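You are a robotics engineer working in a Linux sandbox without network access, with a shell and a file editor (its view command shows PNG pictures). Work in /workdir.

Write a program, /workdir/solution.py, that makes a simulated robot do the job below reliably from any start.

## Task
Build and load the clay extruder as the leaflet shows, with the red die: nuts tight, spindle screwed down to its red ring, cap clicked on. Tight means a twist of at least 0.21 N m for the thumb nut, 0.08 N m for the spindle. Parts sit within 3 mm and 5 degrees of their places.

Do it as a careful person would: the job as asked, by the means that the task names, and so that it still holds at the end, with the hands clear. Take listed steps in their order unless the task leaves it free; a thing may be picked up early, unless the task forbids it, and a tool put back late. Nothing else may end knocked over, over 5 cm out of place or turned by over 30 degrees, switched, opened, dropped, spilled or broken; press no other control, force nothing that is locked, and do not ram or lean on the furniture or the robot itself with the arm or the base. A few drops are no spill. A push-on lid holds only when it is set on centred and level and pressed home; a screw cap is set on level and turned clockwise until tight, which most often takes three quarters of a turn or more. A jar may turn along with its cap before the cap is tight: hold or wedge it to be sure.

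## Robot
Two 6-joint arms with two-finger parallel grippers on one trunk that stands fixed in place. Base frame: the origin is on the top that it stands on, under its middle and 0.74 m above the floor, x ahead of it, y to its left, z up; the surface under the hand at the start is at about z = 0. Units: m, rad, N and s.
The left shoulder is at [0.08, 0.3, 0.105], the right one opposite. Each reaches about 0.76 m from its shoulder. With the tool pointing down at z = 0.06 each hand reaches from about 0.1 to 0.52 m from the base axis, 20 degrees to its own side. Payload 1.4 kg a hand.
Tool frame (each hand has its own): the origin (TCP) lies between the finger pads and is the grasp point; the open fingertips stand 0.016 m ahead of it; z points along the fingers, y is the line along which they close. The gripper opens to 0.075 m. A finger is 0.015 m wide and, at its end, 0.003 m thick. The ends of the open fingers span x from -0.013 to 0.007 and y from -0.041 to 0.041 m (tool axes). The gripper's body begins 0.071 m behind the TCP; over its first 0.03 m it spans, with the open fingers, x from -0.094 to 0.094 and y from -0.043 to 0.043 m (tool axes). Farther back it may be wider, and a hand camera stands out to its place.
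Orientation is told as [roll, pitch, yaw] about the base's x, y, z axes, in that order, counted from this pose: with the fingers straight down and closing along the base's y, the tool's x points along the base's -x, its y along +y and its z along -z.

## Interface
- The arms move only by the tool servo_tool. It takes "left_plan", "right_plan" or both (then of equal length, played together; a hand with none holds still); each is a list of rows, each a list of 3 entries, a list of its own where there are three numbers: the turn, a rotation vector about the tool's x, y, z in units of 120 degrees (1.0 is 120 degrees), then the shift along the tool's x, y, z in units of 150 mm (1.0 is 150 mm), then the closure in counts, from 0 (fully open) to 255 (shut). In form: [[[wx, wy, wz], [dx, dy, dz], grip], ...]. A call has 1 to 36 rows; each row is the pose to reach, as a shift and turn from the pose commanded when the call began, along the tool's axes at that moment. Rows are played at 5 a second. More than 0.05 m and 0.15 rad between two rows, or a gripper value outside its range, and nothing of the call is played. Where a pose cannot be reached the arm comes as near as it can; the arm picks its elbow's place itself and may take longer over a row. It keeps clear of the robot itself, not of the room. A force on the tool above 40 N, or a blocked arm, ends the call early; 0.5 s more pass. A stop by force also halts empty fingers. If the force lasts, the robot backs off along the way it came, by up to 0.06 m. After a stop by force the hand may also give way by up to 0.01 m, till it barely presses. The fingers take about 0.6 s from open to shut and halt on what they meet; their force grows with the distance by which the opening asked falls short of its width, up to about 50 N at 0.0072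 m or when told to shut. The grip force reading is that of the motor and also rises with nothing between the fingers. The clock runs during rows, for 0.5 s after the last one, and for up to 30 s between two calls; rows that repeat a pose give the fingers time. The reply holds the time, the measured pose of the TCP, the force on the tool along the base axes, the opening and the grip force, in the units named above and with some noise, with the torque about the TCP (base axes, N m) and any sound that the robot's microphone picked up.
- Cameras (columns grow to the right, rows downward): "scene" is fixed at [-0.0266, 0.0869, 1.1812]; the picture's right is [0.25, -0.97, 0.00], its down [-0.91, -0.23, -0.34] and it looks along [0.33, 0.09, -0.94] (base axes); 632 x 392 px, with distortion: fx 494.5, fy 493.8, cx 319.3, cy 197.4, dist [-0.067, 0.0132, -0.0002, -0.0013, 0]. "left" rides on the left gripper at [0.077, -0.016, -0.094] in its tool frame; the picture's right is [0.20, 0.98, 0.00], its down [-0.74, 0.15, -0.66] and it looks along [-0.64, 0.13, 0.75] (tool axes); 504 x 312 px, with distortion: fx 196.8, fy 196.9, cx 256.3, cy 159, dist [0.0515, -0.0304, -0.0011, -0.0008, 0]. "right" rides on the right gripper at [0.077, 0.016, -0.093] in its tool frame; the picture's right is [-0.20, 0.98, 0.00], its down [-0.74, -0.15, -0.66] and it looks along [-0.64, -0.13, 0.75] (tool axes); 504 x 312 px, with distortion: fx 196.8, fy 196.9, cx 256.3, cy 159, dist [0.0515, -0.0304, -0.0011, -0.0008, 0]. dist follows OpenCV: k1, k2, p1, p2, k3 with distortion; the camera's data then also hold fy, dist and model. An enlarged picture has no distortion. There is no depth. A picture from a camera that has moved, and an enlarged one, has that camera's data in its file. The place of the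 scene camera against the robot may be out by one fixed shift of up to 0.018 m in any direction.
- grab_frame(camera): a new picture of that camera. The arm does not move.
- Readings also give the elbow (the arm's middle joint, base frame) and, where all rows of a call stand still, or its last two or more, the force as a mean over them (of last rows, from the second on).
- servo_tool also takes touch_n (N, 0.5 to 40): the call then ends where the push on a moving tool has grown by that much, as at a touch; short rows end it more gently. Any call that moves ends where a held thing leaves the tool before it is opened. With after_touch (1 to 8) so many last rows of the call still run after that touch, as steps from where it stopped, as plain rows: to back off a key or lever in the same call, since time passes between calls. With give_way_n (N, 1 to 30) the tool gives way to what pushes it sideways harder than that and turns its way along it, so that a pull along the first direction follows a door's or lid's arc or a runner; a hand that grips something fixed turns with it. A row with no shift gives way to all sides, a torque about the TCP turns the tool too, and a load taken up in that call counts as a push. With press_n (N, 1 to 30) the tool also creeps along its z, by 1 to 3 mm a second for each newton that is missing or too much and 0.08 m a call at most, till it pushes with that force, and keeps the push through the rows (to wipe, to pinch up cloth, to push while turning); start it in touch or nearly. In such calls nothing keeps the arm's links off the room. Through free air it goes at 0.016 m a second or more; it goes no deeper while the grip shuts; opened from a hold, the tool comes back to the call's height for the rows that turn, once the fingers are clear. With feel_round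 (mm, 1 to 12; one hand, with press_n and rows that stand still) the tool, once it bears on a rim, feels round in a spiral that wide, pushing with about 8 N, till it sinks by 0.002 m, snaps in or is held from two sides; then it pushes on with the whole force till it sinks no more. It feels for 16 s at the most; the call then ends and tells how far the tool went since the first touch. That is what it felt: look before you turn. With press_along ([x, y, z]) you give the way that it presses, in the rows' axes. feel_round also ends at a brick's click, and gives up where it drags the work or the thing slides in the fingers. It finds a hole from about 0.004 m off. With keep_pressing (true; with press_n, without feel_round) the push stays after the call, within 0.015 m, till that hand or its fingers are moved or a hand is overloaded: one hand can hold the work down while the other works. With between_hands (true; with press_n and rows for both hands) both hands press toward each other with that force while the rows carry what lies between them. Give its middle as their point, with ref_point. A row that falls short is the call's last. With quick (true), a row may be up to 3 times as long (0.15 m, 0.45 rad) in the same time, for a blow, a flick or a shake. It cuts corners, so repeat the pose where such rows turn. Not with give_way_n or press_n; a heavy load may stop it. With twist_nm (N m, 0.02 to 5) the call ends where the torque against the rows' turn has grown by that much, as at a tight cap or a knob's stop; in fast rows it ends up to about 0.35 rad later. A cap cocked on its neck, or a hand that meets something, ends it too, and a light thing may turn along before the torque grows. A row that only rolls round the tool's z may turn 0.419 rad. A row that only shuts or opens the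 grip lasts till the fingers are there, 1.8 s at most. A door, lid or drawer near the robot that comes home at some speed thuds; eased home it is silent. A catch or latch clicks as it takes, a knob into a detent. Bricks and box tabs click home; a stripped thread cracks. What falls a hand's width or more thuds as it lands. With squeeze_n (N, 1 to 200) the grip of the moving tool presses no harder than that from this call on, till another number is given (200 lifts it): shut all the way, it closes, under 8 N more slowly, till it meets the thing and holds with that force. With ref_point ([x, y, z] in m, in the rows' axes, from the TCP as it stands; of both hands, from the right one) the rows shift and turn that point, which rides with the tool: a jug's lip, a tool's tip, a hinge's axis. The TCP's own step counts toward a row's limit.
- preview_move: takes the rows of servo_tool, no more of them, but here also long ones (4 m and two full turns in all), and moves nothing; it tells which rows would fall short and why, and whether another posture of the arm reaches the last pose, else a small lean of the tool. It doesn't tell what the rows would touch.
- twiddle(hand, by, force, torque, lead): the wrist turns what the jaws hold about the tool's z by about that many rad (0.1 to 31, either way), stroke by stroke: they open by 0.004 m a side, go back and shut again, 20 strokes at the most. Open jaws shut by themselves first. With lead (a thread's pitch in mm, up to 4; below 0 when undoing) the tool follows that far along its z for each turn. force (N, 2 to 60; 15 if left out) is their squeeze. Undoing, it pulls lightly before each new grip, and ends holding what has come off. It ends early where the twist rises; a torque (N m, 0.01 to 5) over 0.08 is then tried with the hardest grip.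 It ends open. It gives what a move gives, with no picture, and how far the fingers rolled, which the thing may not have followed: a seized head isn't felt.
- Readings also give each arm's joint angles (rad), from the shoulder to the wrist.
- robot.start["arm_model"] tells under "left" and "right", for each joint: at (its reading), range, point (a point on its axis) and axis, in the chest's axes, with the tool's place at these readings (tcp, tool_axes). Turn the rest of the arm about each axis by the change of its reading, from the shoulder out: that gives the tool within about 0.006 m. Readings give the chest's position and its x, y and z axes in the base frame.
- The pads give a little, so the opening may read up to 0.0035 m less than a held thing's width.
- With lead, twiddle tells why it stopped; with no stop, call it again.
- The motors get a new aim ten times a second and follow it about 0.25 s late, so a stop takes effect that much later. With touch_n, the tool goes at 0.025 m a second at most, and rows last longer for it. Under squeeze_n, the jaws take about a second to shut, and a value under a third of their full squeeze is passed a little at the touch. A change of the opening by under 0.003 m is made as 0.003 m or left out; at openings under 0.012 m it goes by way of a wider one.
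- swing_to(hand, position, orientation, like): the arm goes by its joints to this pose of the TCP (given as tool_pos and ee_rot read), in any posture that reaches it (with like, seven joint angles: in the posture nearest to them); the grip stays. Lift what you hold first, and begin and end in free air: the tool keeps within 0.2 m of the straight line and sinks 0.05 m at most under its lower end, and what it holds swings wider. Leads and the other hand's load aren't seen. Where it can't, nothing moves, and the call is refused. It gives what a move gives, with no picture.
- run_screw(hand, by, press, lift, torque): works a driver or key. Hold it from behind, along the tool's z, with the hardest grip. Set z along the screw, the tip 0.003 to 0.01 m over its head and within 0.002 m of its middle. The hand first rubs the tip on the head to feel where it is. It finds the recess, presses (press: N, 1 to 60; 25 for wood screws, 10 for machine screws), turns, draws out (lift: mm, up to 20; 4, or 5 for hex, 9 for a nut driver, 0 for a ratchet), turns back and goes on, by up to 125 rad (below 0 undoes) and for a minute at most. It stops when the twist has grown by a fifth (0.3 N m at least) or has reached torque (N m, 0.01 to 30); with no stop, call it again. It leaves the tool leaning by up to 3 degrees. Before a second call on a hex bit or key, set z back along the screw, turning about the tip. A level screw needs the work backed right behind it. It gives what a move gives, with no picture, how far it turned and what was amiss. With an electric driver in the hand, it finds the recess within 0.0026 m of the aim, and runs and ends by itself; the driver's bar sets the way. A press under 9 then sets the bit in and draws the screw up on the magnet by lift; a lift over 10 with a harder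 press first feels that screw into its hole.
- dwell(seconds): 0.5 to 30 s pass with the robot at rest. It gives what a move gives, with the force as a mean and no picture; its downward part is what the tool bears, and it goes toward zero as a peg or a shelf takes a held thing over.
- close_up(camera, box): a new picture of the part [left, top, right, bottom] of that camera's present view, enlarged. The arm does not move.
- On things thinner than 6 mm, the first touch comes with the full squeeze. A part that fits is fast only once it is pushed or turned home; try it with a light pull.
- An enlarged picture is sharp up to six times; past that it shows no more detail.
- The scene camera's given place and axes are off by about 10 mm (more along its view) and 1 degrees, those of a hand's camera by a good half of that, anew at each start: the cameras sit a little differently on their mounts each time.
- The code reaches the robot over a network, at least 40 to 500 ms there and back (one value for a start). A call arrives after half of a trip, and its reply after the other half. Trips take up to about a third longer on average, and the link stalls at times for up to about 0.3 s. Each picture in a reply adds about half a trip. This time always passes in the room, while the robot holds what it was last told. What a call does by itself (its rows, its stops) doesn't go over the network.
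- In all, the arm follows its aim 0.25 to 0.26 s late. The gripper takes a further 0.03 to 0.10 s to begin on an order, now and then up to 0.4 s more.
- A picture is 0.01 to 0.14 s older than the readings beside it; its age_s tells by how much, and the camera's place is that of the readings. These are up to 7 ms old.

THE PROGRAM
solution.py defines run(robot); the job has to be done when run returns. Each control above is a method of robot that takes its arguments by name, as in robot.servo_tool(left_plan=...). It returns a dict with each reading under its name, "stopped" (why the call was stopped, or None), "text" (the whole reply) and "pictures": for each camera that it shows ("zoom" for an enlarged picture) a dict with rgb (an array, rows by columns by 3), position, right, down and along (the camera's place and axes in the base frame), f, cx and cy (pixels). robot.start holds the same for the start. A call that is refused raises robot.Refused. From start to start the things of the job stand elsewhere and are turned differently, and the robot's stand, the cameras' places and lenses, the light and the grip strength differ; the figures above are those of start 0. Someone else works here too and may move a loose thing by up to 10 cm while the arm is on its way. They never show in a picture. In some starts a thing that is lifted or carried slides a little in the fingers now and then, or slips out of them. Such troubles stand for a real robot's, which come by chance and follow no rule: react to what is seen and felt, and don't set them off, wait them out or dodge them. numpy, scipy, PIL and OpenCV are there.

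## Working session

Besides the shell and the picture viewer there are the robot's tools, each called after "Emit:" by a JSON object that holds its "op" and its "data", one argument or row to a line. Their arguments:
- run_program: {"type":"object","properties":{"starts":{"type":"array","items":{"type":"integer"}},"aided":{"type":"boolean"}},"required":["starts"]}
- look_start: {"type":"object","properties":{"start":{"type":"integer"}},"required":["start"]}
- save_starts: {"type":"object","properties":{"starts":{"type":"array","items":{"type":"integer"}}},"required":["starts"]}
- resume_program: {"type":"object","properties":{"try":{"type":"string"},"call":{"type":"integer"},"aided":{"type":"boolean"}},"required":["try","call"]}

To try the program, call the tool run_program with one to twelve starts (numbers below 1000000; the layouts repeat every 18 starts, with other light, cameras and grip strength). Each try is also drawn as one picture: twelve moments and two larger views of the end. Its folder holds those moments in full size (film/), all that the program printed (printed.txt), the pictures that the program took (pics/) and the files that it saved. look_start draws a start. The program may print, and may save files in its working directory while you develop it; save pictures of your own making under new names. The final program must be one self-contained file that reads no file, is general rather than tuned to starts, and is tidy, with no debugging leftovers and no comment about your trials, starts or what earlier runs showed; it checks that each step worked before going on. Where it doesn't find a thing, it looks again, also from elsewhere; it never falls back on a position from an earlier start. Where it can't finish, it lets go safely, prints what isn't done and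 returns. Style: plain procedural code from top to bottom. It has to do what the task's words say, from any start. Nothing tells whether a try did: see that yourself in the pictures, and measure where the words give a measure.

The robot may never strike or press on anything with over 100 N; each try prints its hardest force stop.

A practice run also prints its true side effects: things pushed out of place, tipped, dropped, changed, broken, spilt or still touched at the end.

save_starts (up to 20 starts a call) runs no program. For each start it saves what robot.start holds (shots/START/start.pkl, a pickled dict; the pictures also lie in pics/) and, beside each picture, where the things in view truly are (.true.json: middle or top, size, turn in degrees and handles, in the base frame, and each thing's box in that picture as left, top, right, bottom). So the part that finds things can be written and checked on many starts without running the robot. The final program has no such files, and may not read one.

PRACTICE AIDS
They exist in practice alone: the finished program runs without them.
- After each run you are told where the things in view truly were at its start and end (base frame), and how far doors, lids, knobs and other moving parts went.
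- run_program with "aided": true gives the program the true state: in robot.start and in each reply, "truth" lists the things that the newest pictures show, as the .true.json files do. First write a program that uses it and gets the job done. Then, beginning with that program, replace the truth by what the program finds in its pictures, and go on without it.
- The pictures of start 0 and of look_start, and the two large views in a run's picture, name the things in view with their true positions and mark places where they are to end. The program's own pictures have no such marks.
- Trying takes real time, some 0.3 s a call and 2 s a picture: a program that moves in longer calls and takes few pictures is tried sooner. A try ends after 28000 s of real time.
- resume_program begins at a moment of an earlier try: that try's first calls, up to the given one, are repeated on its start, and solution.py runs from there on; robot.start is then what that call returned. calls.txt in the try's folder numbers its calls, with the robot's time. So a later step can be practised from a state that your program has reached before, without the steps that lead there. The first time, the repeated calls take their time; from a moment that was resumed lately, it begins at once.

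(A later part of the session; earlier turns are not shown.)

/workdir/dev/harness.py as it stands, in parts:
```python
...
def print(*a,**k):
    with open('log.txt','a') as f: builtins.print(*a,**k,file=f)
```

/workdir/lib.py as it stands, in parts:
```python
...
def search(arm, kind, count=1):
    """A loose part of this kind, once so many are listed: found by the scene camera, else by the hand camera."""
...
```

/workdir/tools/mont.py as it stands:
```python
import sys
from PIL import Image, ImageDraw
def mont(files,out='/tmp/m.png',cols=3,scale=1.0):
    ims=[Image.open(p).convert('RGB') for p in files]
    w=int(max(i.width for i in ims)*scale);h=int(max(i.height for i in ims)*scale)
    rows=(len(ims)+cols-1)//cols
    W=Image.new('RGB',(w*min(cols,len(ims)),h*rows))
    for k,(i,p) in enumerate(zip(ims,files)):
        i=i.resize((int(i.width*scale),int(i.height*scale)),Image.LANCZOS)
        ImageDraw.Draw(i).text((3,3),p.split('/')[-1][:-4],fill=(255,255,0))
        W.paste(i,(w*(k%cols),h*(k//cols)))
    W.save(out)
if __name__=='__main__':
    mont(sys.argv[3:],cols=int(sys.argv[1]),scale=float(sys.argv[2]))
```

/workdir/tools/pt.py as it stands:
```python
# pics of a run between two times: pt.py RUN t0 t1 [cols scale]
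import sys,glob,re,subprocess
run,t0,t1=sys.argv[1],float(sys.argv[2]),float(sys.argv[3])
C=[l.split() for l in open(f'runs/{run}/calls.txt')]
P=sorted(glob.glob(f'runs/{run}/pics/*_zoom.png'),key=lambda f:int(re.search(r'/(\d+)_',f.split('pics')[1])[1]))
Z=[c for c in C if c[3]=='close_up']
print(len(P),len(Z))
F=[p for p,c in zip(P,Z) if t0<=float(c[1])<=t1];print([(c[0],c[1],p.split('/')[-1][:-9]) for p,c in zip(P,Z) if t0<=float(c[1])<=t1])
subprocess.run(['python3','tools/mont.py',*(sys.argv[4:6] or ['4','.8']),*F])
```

View /workdir/runs/073_start84/film.png

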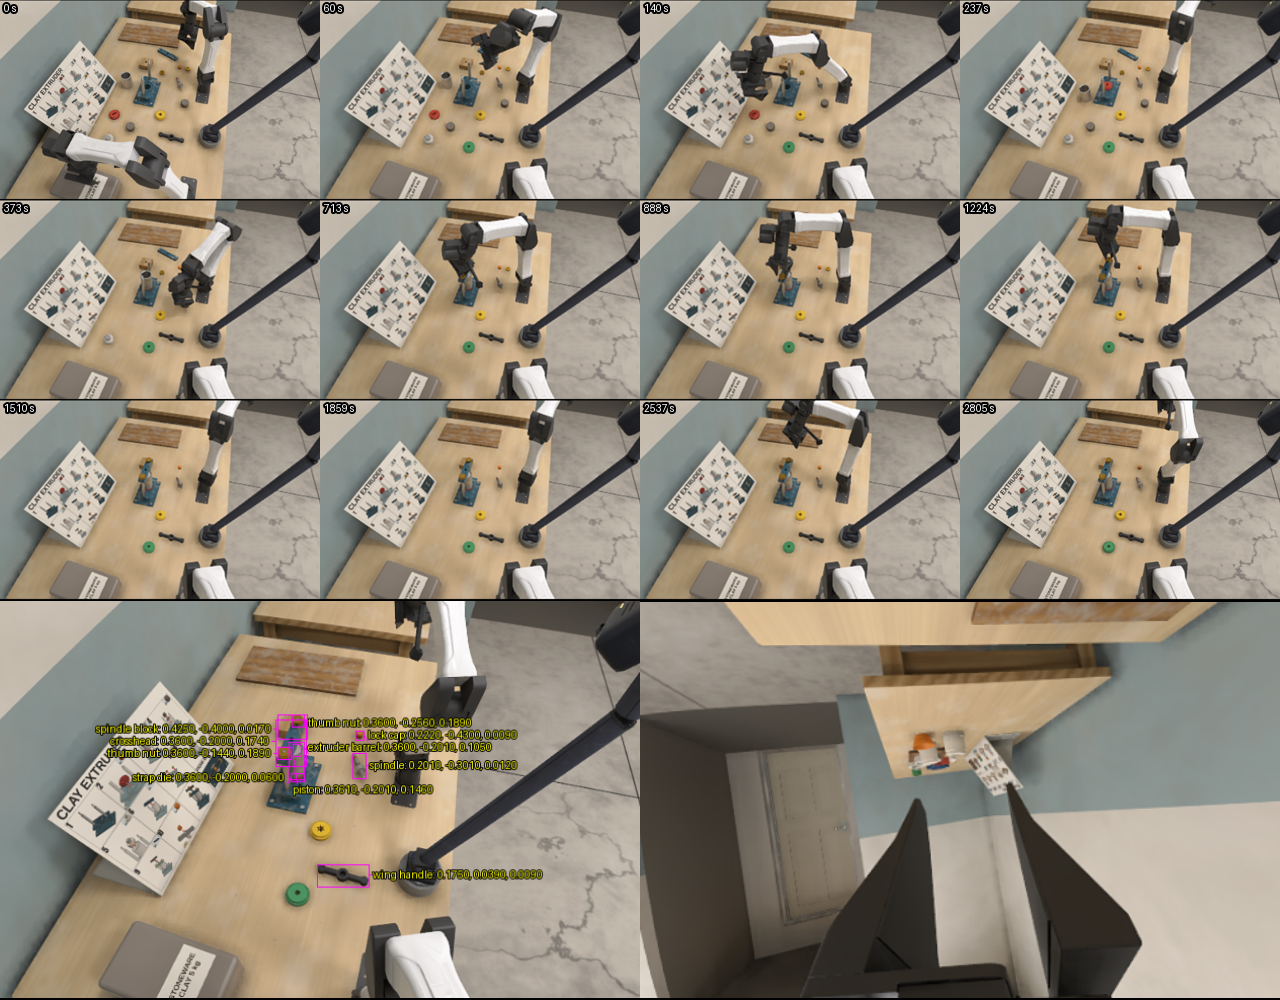

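```bash
cd /workdir && sed -n 640,690p runs/073_start84/calls.txt | awk '{printf "%s:%s:%s ",$1,$2,substr($4,1,2)} END{print ""}'; python3 tools/pt.py 073_start84 1400 1470 4 .6 | cut -c1-600
```

```text
640:1344.9:se 641:1346.5:se 642:1353.8:se 643:1355.2:se 644:1359.8:se 645:1361.3:se 646:1368.6:se 647:1369.9:se 648:1374.4:se 649:1375.9:se 650:1384.1:se 651:1385.0:sw 652:1386.5:se 653:1391.0:se 654:1392.5:se 655:1393.9:se 656:1394.8:sw 657:1396.3:se 658:1400.8:se 659:1402.3:se 660:1406.1:se 661:1407.0:sw 662:1408.5:se 663:1413.0:se 664:1414.5:se 665:1416.0:se 666:1416.9:sw 667:1418.4:se 668:1422.9:se 669:1424.1:se 670:1425.0:sw 671:1427.7:dw 672:1430.9:se 673:1432.6:se 674:1432.8:cl 675:1433.4:cl 676:1435.0:cl 677:1435.6:cl 678:1436.2:cl 679:1437.7:cl 680:1438.3:cl 681:1444.0:se 682:1444.2:cl 683:1444.7:cl 684:1445.9:cl 685:1447.0:cl 686:1447.6:cl 687:1449.4:cl 688:1450.9:cl 689:1452.2:cl 690:1452.8:cl 
926 926
[('674', '1432.8', '735'), ('675', '1433.4', '736'), ('676', '1435.0', '737'), ('677', '1435.6', '738'), ('678', '1436.2', '739'), ('679', '1437.7', '740'), ('680', '1438.3', '741'), ('682', '1444.2', '743'), ('683', '1444.7', '744'), ('684', '1445.9', '745'), ('685', '1447.0', '746'), ('686', '1447.6', '747'), ('687', '1449.4', '748'), ('688', '1450.9', '749'), ('689', '1452.2', '750'), ('690', '1452.8', '751'), ('691', '1453.7', '752'), ('692', '1454.8', '753'), ('693', '1455.8', '754'), ('694', '1456.9', '755'), ('697', '1463.5', '758'), ('698', '1464.0', '759'), ('699', '1465.0', '760'), (
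```

View /tmp/m.png

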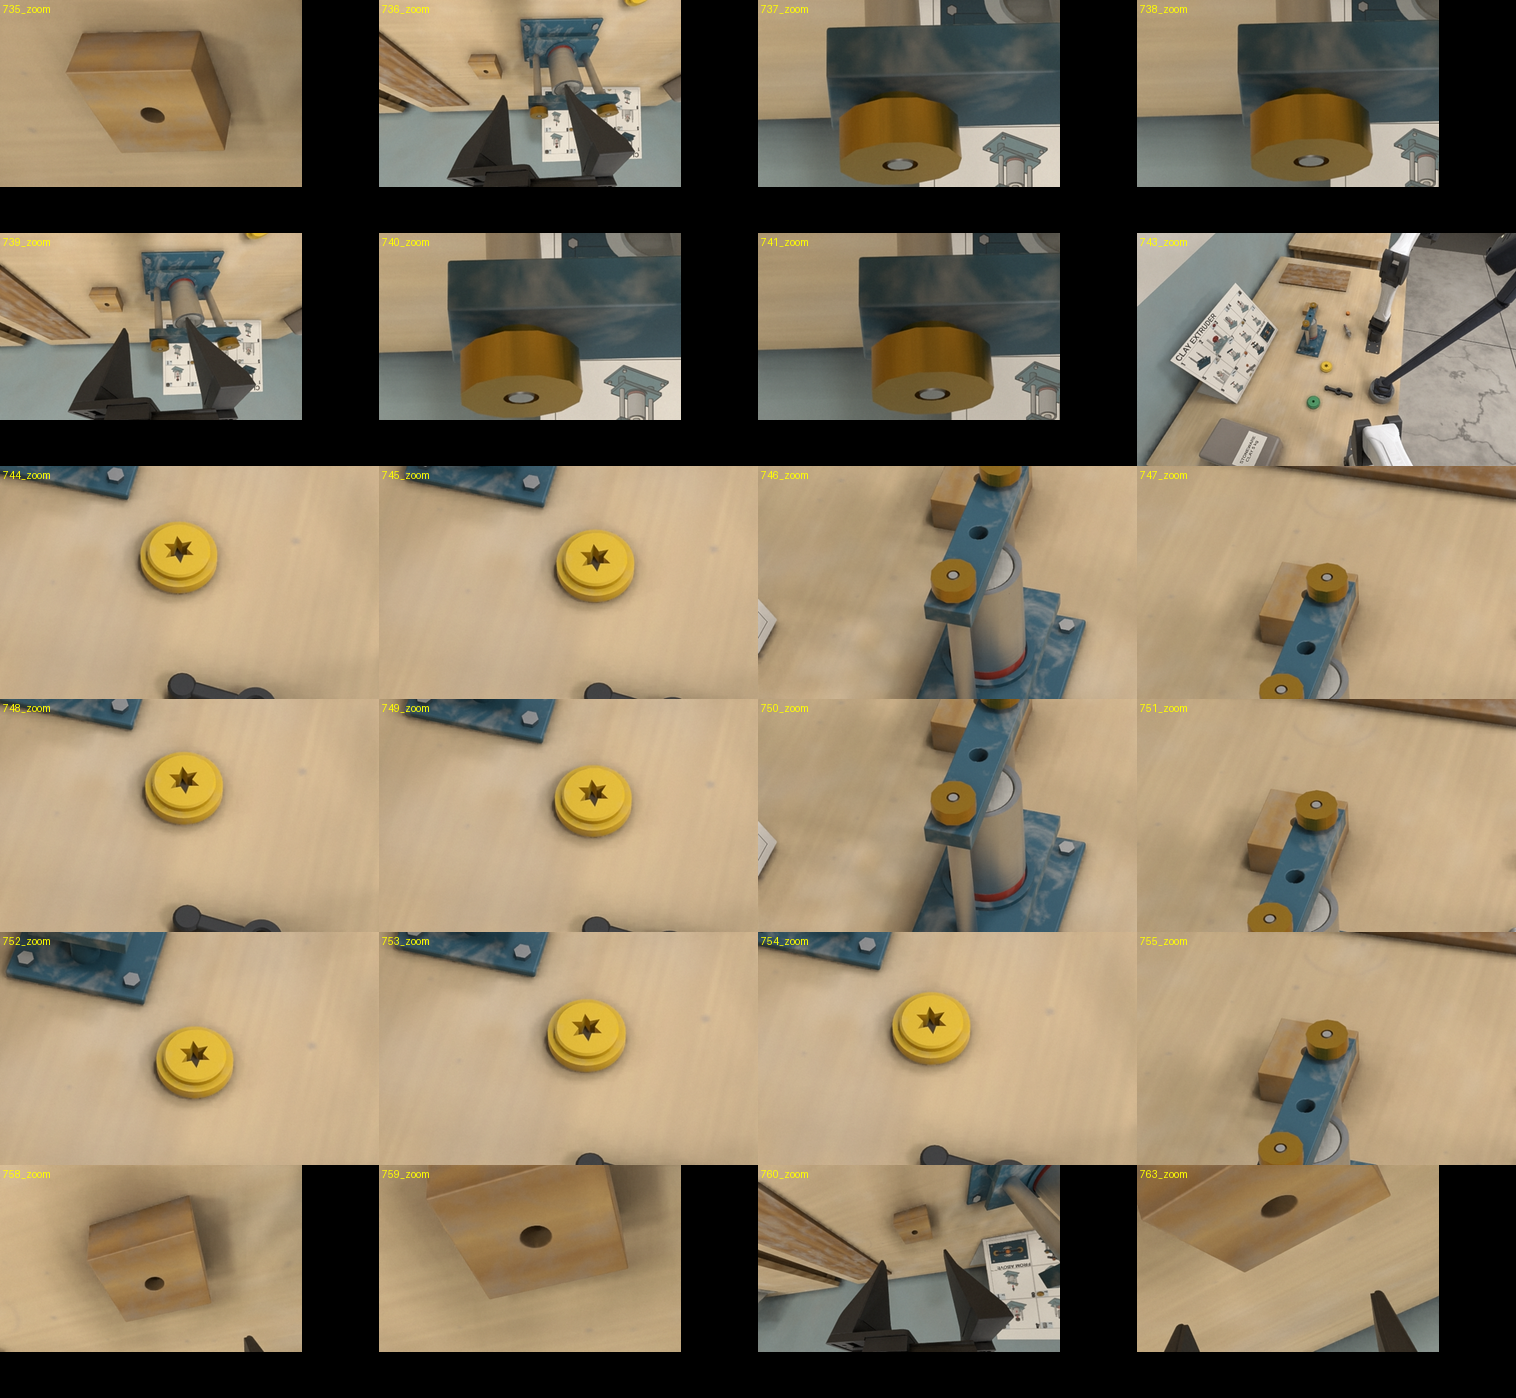

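```bash
cd /workdir && cp solution.py /tmp/final_073.py && cat > solution.py <<'E'
def run(robot):
    print(robot.start['text'])
    print(robot.dwell(seconds=1)['text'])
E
```

```text
(no output)
```

Emit:
{"op": "resume_program", "data": {
  "try": "073_start84",
  "call": 669
}}

```text
start 84: the program ran to its end; ended at 1426 s after 1 calls; force stops 0; side effects: none; picture: runs/074_start84/film.png
truly, at the start (base frame, m): strap die middle [0.483, -0.017, 0.008], turned 48.0 degrees; extruder barrel middle [0.484, -0.222, 0.043], turned 3.0 degrees; clay slug middle [0.147, -0.166, 0.015], turned -173.0 degrees; clay slug middle [0.378, 0.034, 0.015], turned -164.0 degrees; piston middle [0.458, 0.12, 0.018], turned 149.0 degrees; crosshead middle [0.319, -0.527, 0.007], turned 155.0 degrees; wing handle middle [0.175, 0.039, 0.009], turned 176.0 degrees; thumb nut middle [0.316, -0.358, 0.008], turned 152.0 degrees; thumb nut middle [0.171, -0.427, 0.008], turned 63.0 degrees; spindle middle [0.201, -0.301, 0.012], turned -112.0 degrees; lock cap middle [0.222, -0.43, 0.009], turned 137.0 degrees; bagged clay middle [0.45, 0.35, 0.043], turned -94.0 degrees; spindle block middle [0.425, -0.4, 0.017], turned -90.0 degrees; long ware board middle [0.48, -0.7, 0.006], turned -88.0 degrees; leaflet middle [0.656, -0.023, 0.133], turned -92.0 degrees; star die middle [0.255, -0.07, 0.008], turned -70.0 degrees
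truly, at the end (base frame, m): strap die middle [0.36, -0.2, 0.06], turned -94.0 degrees; extruder barrel middle [0.36, -0.201, 0.105], turned -25.0 degrees; clay slug middle [0.362, -0.201, 0.083], turned 161.0 degrees; piston middle [0.361, -0.201, 0.146], turned 118.0 degrees; crosshead middle [0.36, -0.2, 0.174], turned -90.0 degrees; wing handle middle [0.175, 0.039, 0.009], turned 176.0 degrees; thumb nut middle [0.36, -0.144, 0.189], turned -153.0 degrees; thumb nut middle [0.36, -0.256, 0.189], turned -165.0 degrees; spindle middle [0.201, -0.301, 0.012], turned -112.0 degrees; lock cap middle [0.222, -0.43, 0.009], turned 137.0 degrees; spindle block middle [0.425, -0.4, 0.017], turned -90.0 degrees; star die middle [0.255, -0.07, 0.008], turned -70.0 degrees; leaflet middle [0.656, -0.023, 0.133], turned -92.0 degrees; coil die middle [0.265, 0.11, 0.008], turned -70.0 degrees
time: 1424.1
left_tool_pos: [-0.051, 0.6249, 0.3624]
left_ee_rot: [-0.005, -0.848, 1.901]
left_wrist_force: [-0.1, -1.0, -1.9]
left_mean force: [0.2, -0.84, -1.51]
left_torque: [0.03, 0.0, 0.0]
left_finger_gap: 0.0749
left_grip_force: 0.1
left_joint angles: [-1.902, 0.005, 0.0, 0.981, 1.307, 1.566, 0.0]
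left_elbow: [0.053, 0.3198, 0.3689]
right_tool_pos: [0.3614, -0.261, 0.2183]
right_ee_rot: [-0.051, -0.433, 1.201]
right_wrist_force: [0.5, -0.8, 0.4]
right_mean force: [-0.04, -0.92, 1.14]
right_torque: [-0.01, -0.06, 0.01]
right_finger_gap: 0.0
right_grip_force: 39.9
right_joint angles: [0.051, 0.04, 0.0, 1.403, 1.463, 1.201, -1.094]
right_elbow: [0.0911, -0.298, 0.3689]
right joints allow a turn about the tool's z of: [3.316, -0.873]
chest position: [0.0001, -0.0002, 0.1051]
chest axes: [[1.0, 0.0, 0.0], [0.0, 1.0, 0.0], [0.0, 0.0, 1.0]]
stopped in row 3 (right hand): the held thing left the tool; the commanded pose is now the measured one
time: 1425.8
left_tool_pos: [-0.051, 0.6249, 0.3625]
left_ee_rot: [-0.005, -0.848, 1.901]
left_wrist_force: [-0.4, -0.7, 0.1]
left_mean force: [-0.04, -0.01, 0.11]
left_torque: [0.03, -0.01, -0.01]
left_finger_gap: 0.0749
left_grip_force: 0.0
left_joint angles: [-1.902, 0.005, 0.0, 0.981, 1.307, 1.566, 0.0]
left_elbow: [0.053, 0.3198, 0.3689]
right_tool_pos: [0.3614, -0.2615, 0.2185]
right_ee_rot: [-0.051, -0.433, 1.201]
right_wrist_force: [-0.4, -0.3, 0.0]
right_mean force: [-0.2, 0.09, 0.38]
right_torque: [0.02, 0.01, 0.01]
right_finger_gap: 0.0
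right_grip_force: 40.6
right_joint angles: [0.051, 0.04, 0.0, 1.403, 1.464, 1.201, -1.096]
right_elbow: [0.0899, -0.298, 0.369]
chest position: [0.0001, -0.0002, 0.1051]
chest axes: [[1.0, 0.0, 0.0], [0.0, 1.0, 0.0], [0.0, 0.0, 1.0]]
```

```bash
cd /workdir && cp /tmp/final_073.py solution.py; python3 - <<'E'
import glob,re,subprocess
run='073_start84'
C=[l.split() for l in open(f'runs/{run}/calls.txt')]
P=sorted(glob.glob(f'runs/{run}/pics/*_zoom.png'),key=lambda f:int(re.search(r'/(\d+)_',f.split('pics')[1])[1]))
Z=[c for c in C if c[3]=='close_up']
L=[(p,c) for p,c in zip(P,Z) if 600<=float(c[1])<=1400]
print([(c[1],p.split('/')[-1][:-9]) for p,c in L])
subprocess.run(['python3','tools/mont.py','5','.5',*[p for p,c in L][-15:]])
E
```

```text
[('603.2', '441'), ('610.8', '444'), ('611.2', '445'), ('611.8', '446'), ('612.3', '447'), ('616.7', '450'), ('625.9', '456'), ('640.4', '460'), ('642.4', '462'), ('1021.1', '594'), ('1029.5', '597'), ('1030.0', '598'), ('1030.5', '599'), ('1035.4', '602'), ('1045.0', '609'), ('1058.6', '612'), ('1060.5', '614')]
```

View /tmp/m.png

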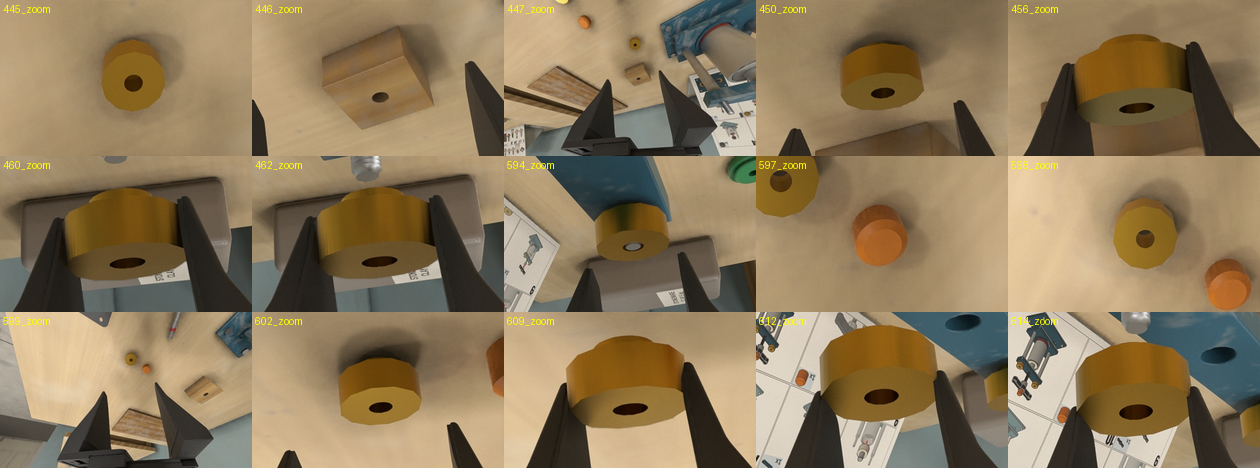

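```bash
cd /workdir; ls dev tools runs | tr '\n' ' ' | cut -c1-1500
```

```text
dev: bad.pkl calib.py harness.py log.py probe.pkl settle.py t1.py t2.py t3.py  runs: 002_start7 003_start11 004_start2 005_start2 006_start2 007_start2 008_start12 008_start14 008_start15 008_start16 008_start7 008_start9 009_start7 010_start2 011_start2 012_start2 013_start2 014_start12 014_start2 014_start7 014_start9 015_start0 015_start1 015_start11 015_start14 015_start3 015_start4 015_start5 015_start7 015_start8 016_start7 017_start7 018_start7 019_start7 020_start7 021_start7 022_start7 023_start7 024_start7 025_start7 026_start7 027_start7 028_start7 029_start7 030_start7 031_start7 032_start1 032_start3 033_start7 034_start7 035_start7 036_start7 037_start7 038_start1 038_start3 038_start7 039_start1 040_start1 041_start1 042_start1 042_start3 042_start7 042_start8 043_start1 044_start1 045_start1 045_start3 045_start5 045_start6 045_start7 045_start8 046_start0 046_start1 046_start2 046_start3 046_start4 046_start6 046_start7 046_start8 047_start10 047_start11 047_start12 047_start13 047_start14 047_start15 047_start16 047_start17 047_start2 047_start3 047_start5 047_start9 048_start12 048_start13 048_start15 048_start16 048_start17 048_start3 048_start5 049_start5 050_start18 050_start19 050_start20 050_start22 050_start24 050_start25 050_start26 050_start27 050_start28 050_start29 050_start32 050_start35 051_start21 051_start23 051_start30 051_start31 051_start33 051_start34 051_start36 051_start37 051_start40 051_start46 051_start47 051_start53 052_start21 053_s
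```

```bash
cd /workdir && cat src/2_shapes.py; cat dev/drop*.py 2>/dev/null | head -60
```

```text
# ---------------------------------------------------------------- shapes

COLOURS = dict(table=(190, 165, 125), red=(182, 74, 58), steel=(150, 146, 140), mirror=(140, 126, 106),
               clay=(125, 116, 104), white=(200, 193, 175), blue=(60, 90, 101), black=(60, 60, 58),
               brass=(150, 112, 33), orange=(215, 125, 55), hole=(70, 60, 48), finger=(50, 48, 45),
               green=(55, 140, 80), yellow=(215, 180, 50), wood=(175, 135, 85))


def solid(colour, points, radius=0.):
    """A convex solid. For clearances it counts as its bounding box with corners of that radius."""
    points = np.array(points, float) / 1000
    hull, low, high = ConvexHull(points), points.min(0), points.max(0)
    return dict(colour=colour, points=points[hull.vertices], planes=np.unique(hull.equations.round(6), axis=0),
                middle=(low + high) / 2, half=(high - low) / 2, radius=radius / 1000)


def lathe(colour, profile, x=0, y=0, sides=36, phase=0):
    """Solid of revolution from (radius, height) pairs."""
    angles = np.arange(sides) * 2 * np.pi / sides + phase
    return solid(colour, [(x + r * np.cos(a), y + r * np.sin(a), z) for r, z in profile for a in angles], max(profile)[0])


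def rod(colour, radius, low, high, x=0, y=0, bevel=0, foot=0):
    return lathe(colour, [(radius - foot, low), (radius, low + foot), (radius, high - bevel), (radius - bevel, high)], x, y)


def disc(colour, radius, height, x=0, y=0, sides=36, phase=0):
    return lathe(colour, [(radius, height - .1), (radius, height + .05)], x, y, sides, phase)


def slab(colour, half_x, half_y, low, high, bevel=0):
    return solid(colour, [(i * (half_x - cut), j * (half_y - cut), z) for i in (-1, 1) for j in (-1, 1)
                          for cut, z in ((0, low), (0, high - bevel), (bevel, high))])


def die_shape(colour):
    return [rod(colour, 28, 0, 10, bevel=1), rod(colour, 22.5, 10, 16, bevel=1.5)]


def post_shape(y):
    bolts = [disc('steel', 6.6, 11.7, x, y * 1.332, 6, np.pi / 6) for x in (-42, 42)]
    return [rod('blue', 11, 5.5, 39.5, 0, y), rod('mirror', 7.5, 50.3, 166.7, 0, y), disc('steel', 7.5, 166.7, 0, y),
            rod('steel', 4, 166.7, 196.7, 0, y, bevel=1.3), *bolts]


POST = .056
SHAPES = {
    'stand': [slab('blue', 55, 88, 0, 5.5), slab('blue', 37.8, 71.8, 39.5, 50.3)] + post_shape(56) + post_shape(-56),
    'die': die_shape('red'),
    'barrel': [rod('table', 28.5, 0, 84.9), disc('steel', 28.5, 85), disc('hole', 23.5, 85.05)],
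    'tipped barrel': [rod('steel', 28.5, 0, 85), disc('mirror', 28.5, 0), disc('mirror', 28.5, 85.05),
                      disc('steel', 23.8, -.1), disc('steel', 23.8, 85.15)],
    'slug': [rod('clay', 21, 0, 30, bevel=3, foot=3)],
    'piston': [rod('white', 22.6, 0, 18), rod('steel', 11, 18, 36, bevel=1.5)],
    'crosshead': [slab('blue', 73, 16, 0, 14, bevel=1), disc('hole', 6.2, 14)] + [disc('hole', 4.7, 14, x) for x in (-56, 56)],
    'nut': [rod('brass', 14.7, 4.5, 16), rod('brass', 8.5, 0, 4.5)],
    'spindle': [rod('steel', 6, 18, 58), rod('steel', 6, -1, 14, foot=1.5), rod('red', 6.1, 14, 18), rod('steel', 14, 58, 72),
                rod('steel', 6, 72, 91), rod('steel', 4, 91, 101, bevel=1)],
    'handle': [rod('black', 14, 0, 18), slab('black', 52, 5.8, 2.3, 16),
               rod('black', 9.9, 0, 18, -52, bevel=2, foot=2), rod('black', 9.9, 0, 18, 52, bevel=2, foot=2)],
    'cap': [rod('orange', 11, 0, 17, bevel=2.5)],
    'green die': die_shape('green'),
    'yellow die': die_shape('yellow'),
    'block': [slab('wood', 35, 35, 0, 34), disc('hole', 6.5, 34)],
    'bag': [slab('clay', 70, 120, 0, 85, bevel=10)],
    'leaflet': [slab('white', 4, 215, 0, 325)]}
MAST = [rod('black', 58, 0, 50), rod('black', 36, 0, 900)]
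FOOT = [rod('black', 48, -105, 45), rod('black', 68, -105, 18), slab('black', 43, 113, -105, -44)]
LINKS = ([rod('black', 30, -20, 290)], [solid('black', [(x, y, z) for x in (-20, 270) for y in (-28, 28) for z in (30, 90)])],
         [rod('black', 36, -140, 25)])  # upper arm, forearm and wrist
FINGER = [(16, -6, 6, 2.5), (-11, -28, 6, 7), (-50, -60, 5, 25), (-70, -90, 5, 25)]  # z, x from, x to, thickness
# A part that has fallen on its side counts as a kind of its own until it is stood up again.
TIPPED = {'tipped ' + kind: kind for kind in ('barrel', 'slug', 'piston', 'nut', 'cap')}
SHAPES = {**{tipped: SHAPES[kind] for tipped, kind in TIPPED.items()}, **SHAPES}
LYING = {kind: shift(z=height / 1000) @ spin(1, np.radians(tilt)) @ shift(z=-middle / 1000)
         for kind, height, tilt, middle in (
             ('spindle', 12.5, 82, 50.5), ('tipped barrel', 28.5, 90, 42.5), ('tipped slug', 21, 90, 15),
             ('tipped piston', 22.6, 90, 18), ('tipped nut', 14.7, 90, 8), ('tipped cap', 11, 90, 8.5))}
SYMMETRY = dict(dict.fromkeys(LYING, 2 * np.pi), stand=np.pi, crosshead=np.pi, handle=np.pi, block=np.pi / 2, bag=np.pi)


def upright(kind):
    return TIPPED.get(kind, kind)


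def corners(shape):
    return np.vstack([part['points'] for part in shape])


def middle_of(thing):
    points = corners(SHAPES[thing['kind']])
    return apply(thing['pose'], (points.min(0) + points.max(0)) / 2)


def height_of(kind):
    return corners(SHAPES[kind])[:, 2].max()


def hand_shape(gap):
    body = solid('finger', [(x, y, z) for x in (-94, 8) for y in (-55, 55) for z in (-101, -70)])
    return [body] + [solid('finger', [(x, side * (500 * gap + y), z) for z, low, high, thick in section for x in (low, high)
                                      for y in (.3, thick)]) for side in (-1, 1) for section in (FINGER[:2], FINGER[1:])]
```

```bash
cd /workdir && for f in runs/0{50,51,57,59,62,70,73}_*/{log,printed}.txt; do [ -f $f ] && grep -H -B0 "Setback" $f | grep -E "held thing|no longer" | sed -E 's#runs/##; s#/(log|printed).txt##; s/Setback: the arm was stopped on its way \(stopped in //; s/: the held thing.*//' ; done | tr '\n' ';'; echo; cat dev/t3.py; cat tools/brief.sh
```

```text
050_start32:row 8 (left hand);051_start21:row 5 (right hand);051_start23:row 5 (right hand);051_start34:Setback: the spindle is no longer between the fingers.;051_start40:row 6 (right hand);051_start46:Setback: the piston is no longer between the fingers.;057_start38:row 5 (left hand);057_start38:Setback: the nut is no longer between the fingers.;059_start58:row 9 (right hand);059_start58:row 6 (right hand);062_start73:row 10 (right hand);070_start73:row 17 (right hand);073_start80:row 10 (left hand);073_start84:row 7 (right hand);073_start88:row 28 (right hand);073_start88:Setback: the piston is no longer between the fingers.;073_start88:row 11 (right hand);073_start89:row 9 (left hand);
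def run(robot):
    arm=load(robot,'029_start7/state_crosshead.pkl');th=loose(arm,'nut')[0];kind='nut'
    overlook(arm,middle_of(th));th=loose(arm,'nut')[0];lean=np.radians(27);yaw=best_pick(arm,th,lean)[1];grip=grip_pose(kind,yaw,lean)
    travel(arm,joints_for(arm,th['pose']@grip@shift(z=-hover_back(kind))));set_gap(arm,open_gap(kind));check(arm,th,.008);goal=th['pose']@grip
    def show(tag,P):
        v=look(arm,'left',apply(P,corners(SHAPES[kind])),.012);f=fit(v,SHAPES[kind],P,[.003]*3+[.01,.01,.001],in_view(arm,'left',th),search=.005);_pic(f,'p')
        print(tag,'tool',off(tool_now(arm),goal),'seen',off(f['pose'],th['pose']),'%.2f'%f['score'],reading(arm,'wrist_force'),_truth(arm,kind)[:1])
    show('hover',th['pose']);glide(arm,goal);settle(arm,goal,.001);show('down',th['pose'])
    set_gap(arm,0,squeeze_n=40);show('shut',th['pose']);H=inverse(tool_now(arm))@th['pose']
    for z in (.008,.025): glide(arm,shift(z=z)@goal);show(z,tool_now(arm)@H)
run=guarded(run)
#!/bin/bash
# usage: brief.sh NNN -> only the unusual lines of a batch
cd /workdir
for d in runs/$1_*; do echo "=== $d $(tail -1 $d/calls.txt | cut -d' ' -f1-3) $(tail -1 $d/log.txt | cut -c1-60)"; grep "Setback\|^  at \|FORGOT\|grasp.*False\|lower.*n=[5-9]\|lower.*n=1[0-9]\|Error\|line [0-9]\|held.* fit 0\.[0-5]" $d/log.txt | sed 's/the arm was stopped on its way/STOP/;s/; the commanded pose.*//' | cut -c1-${2:-100} | head -${3:-12}; done
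```

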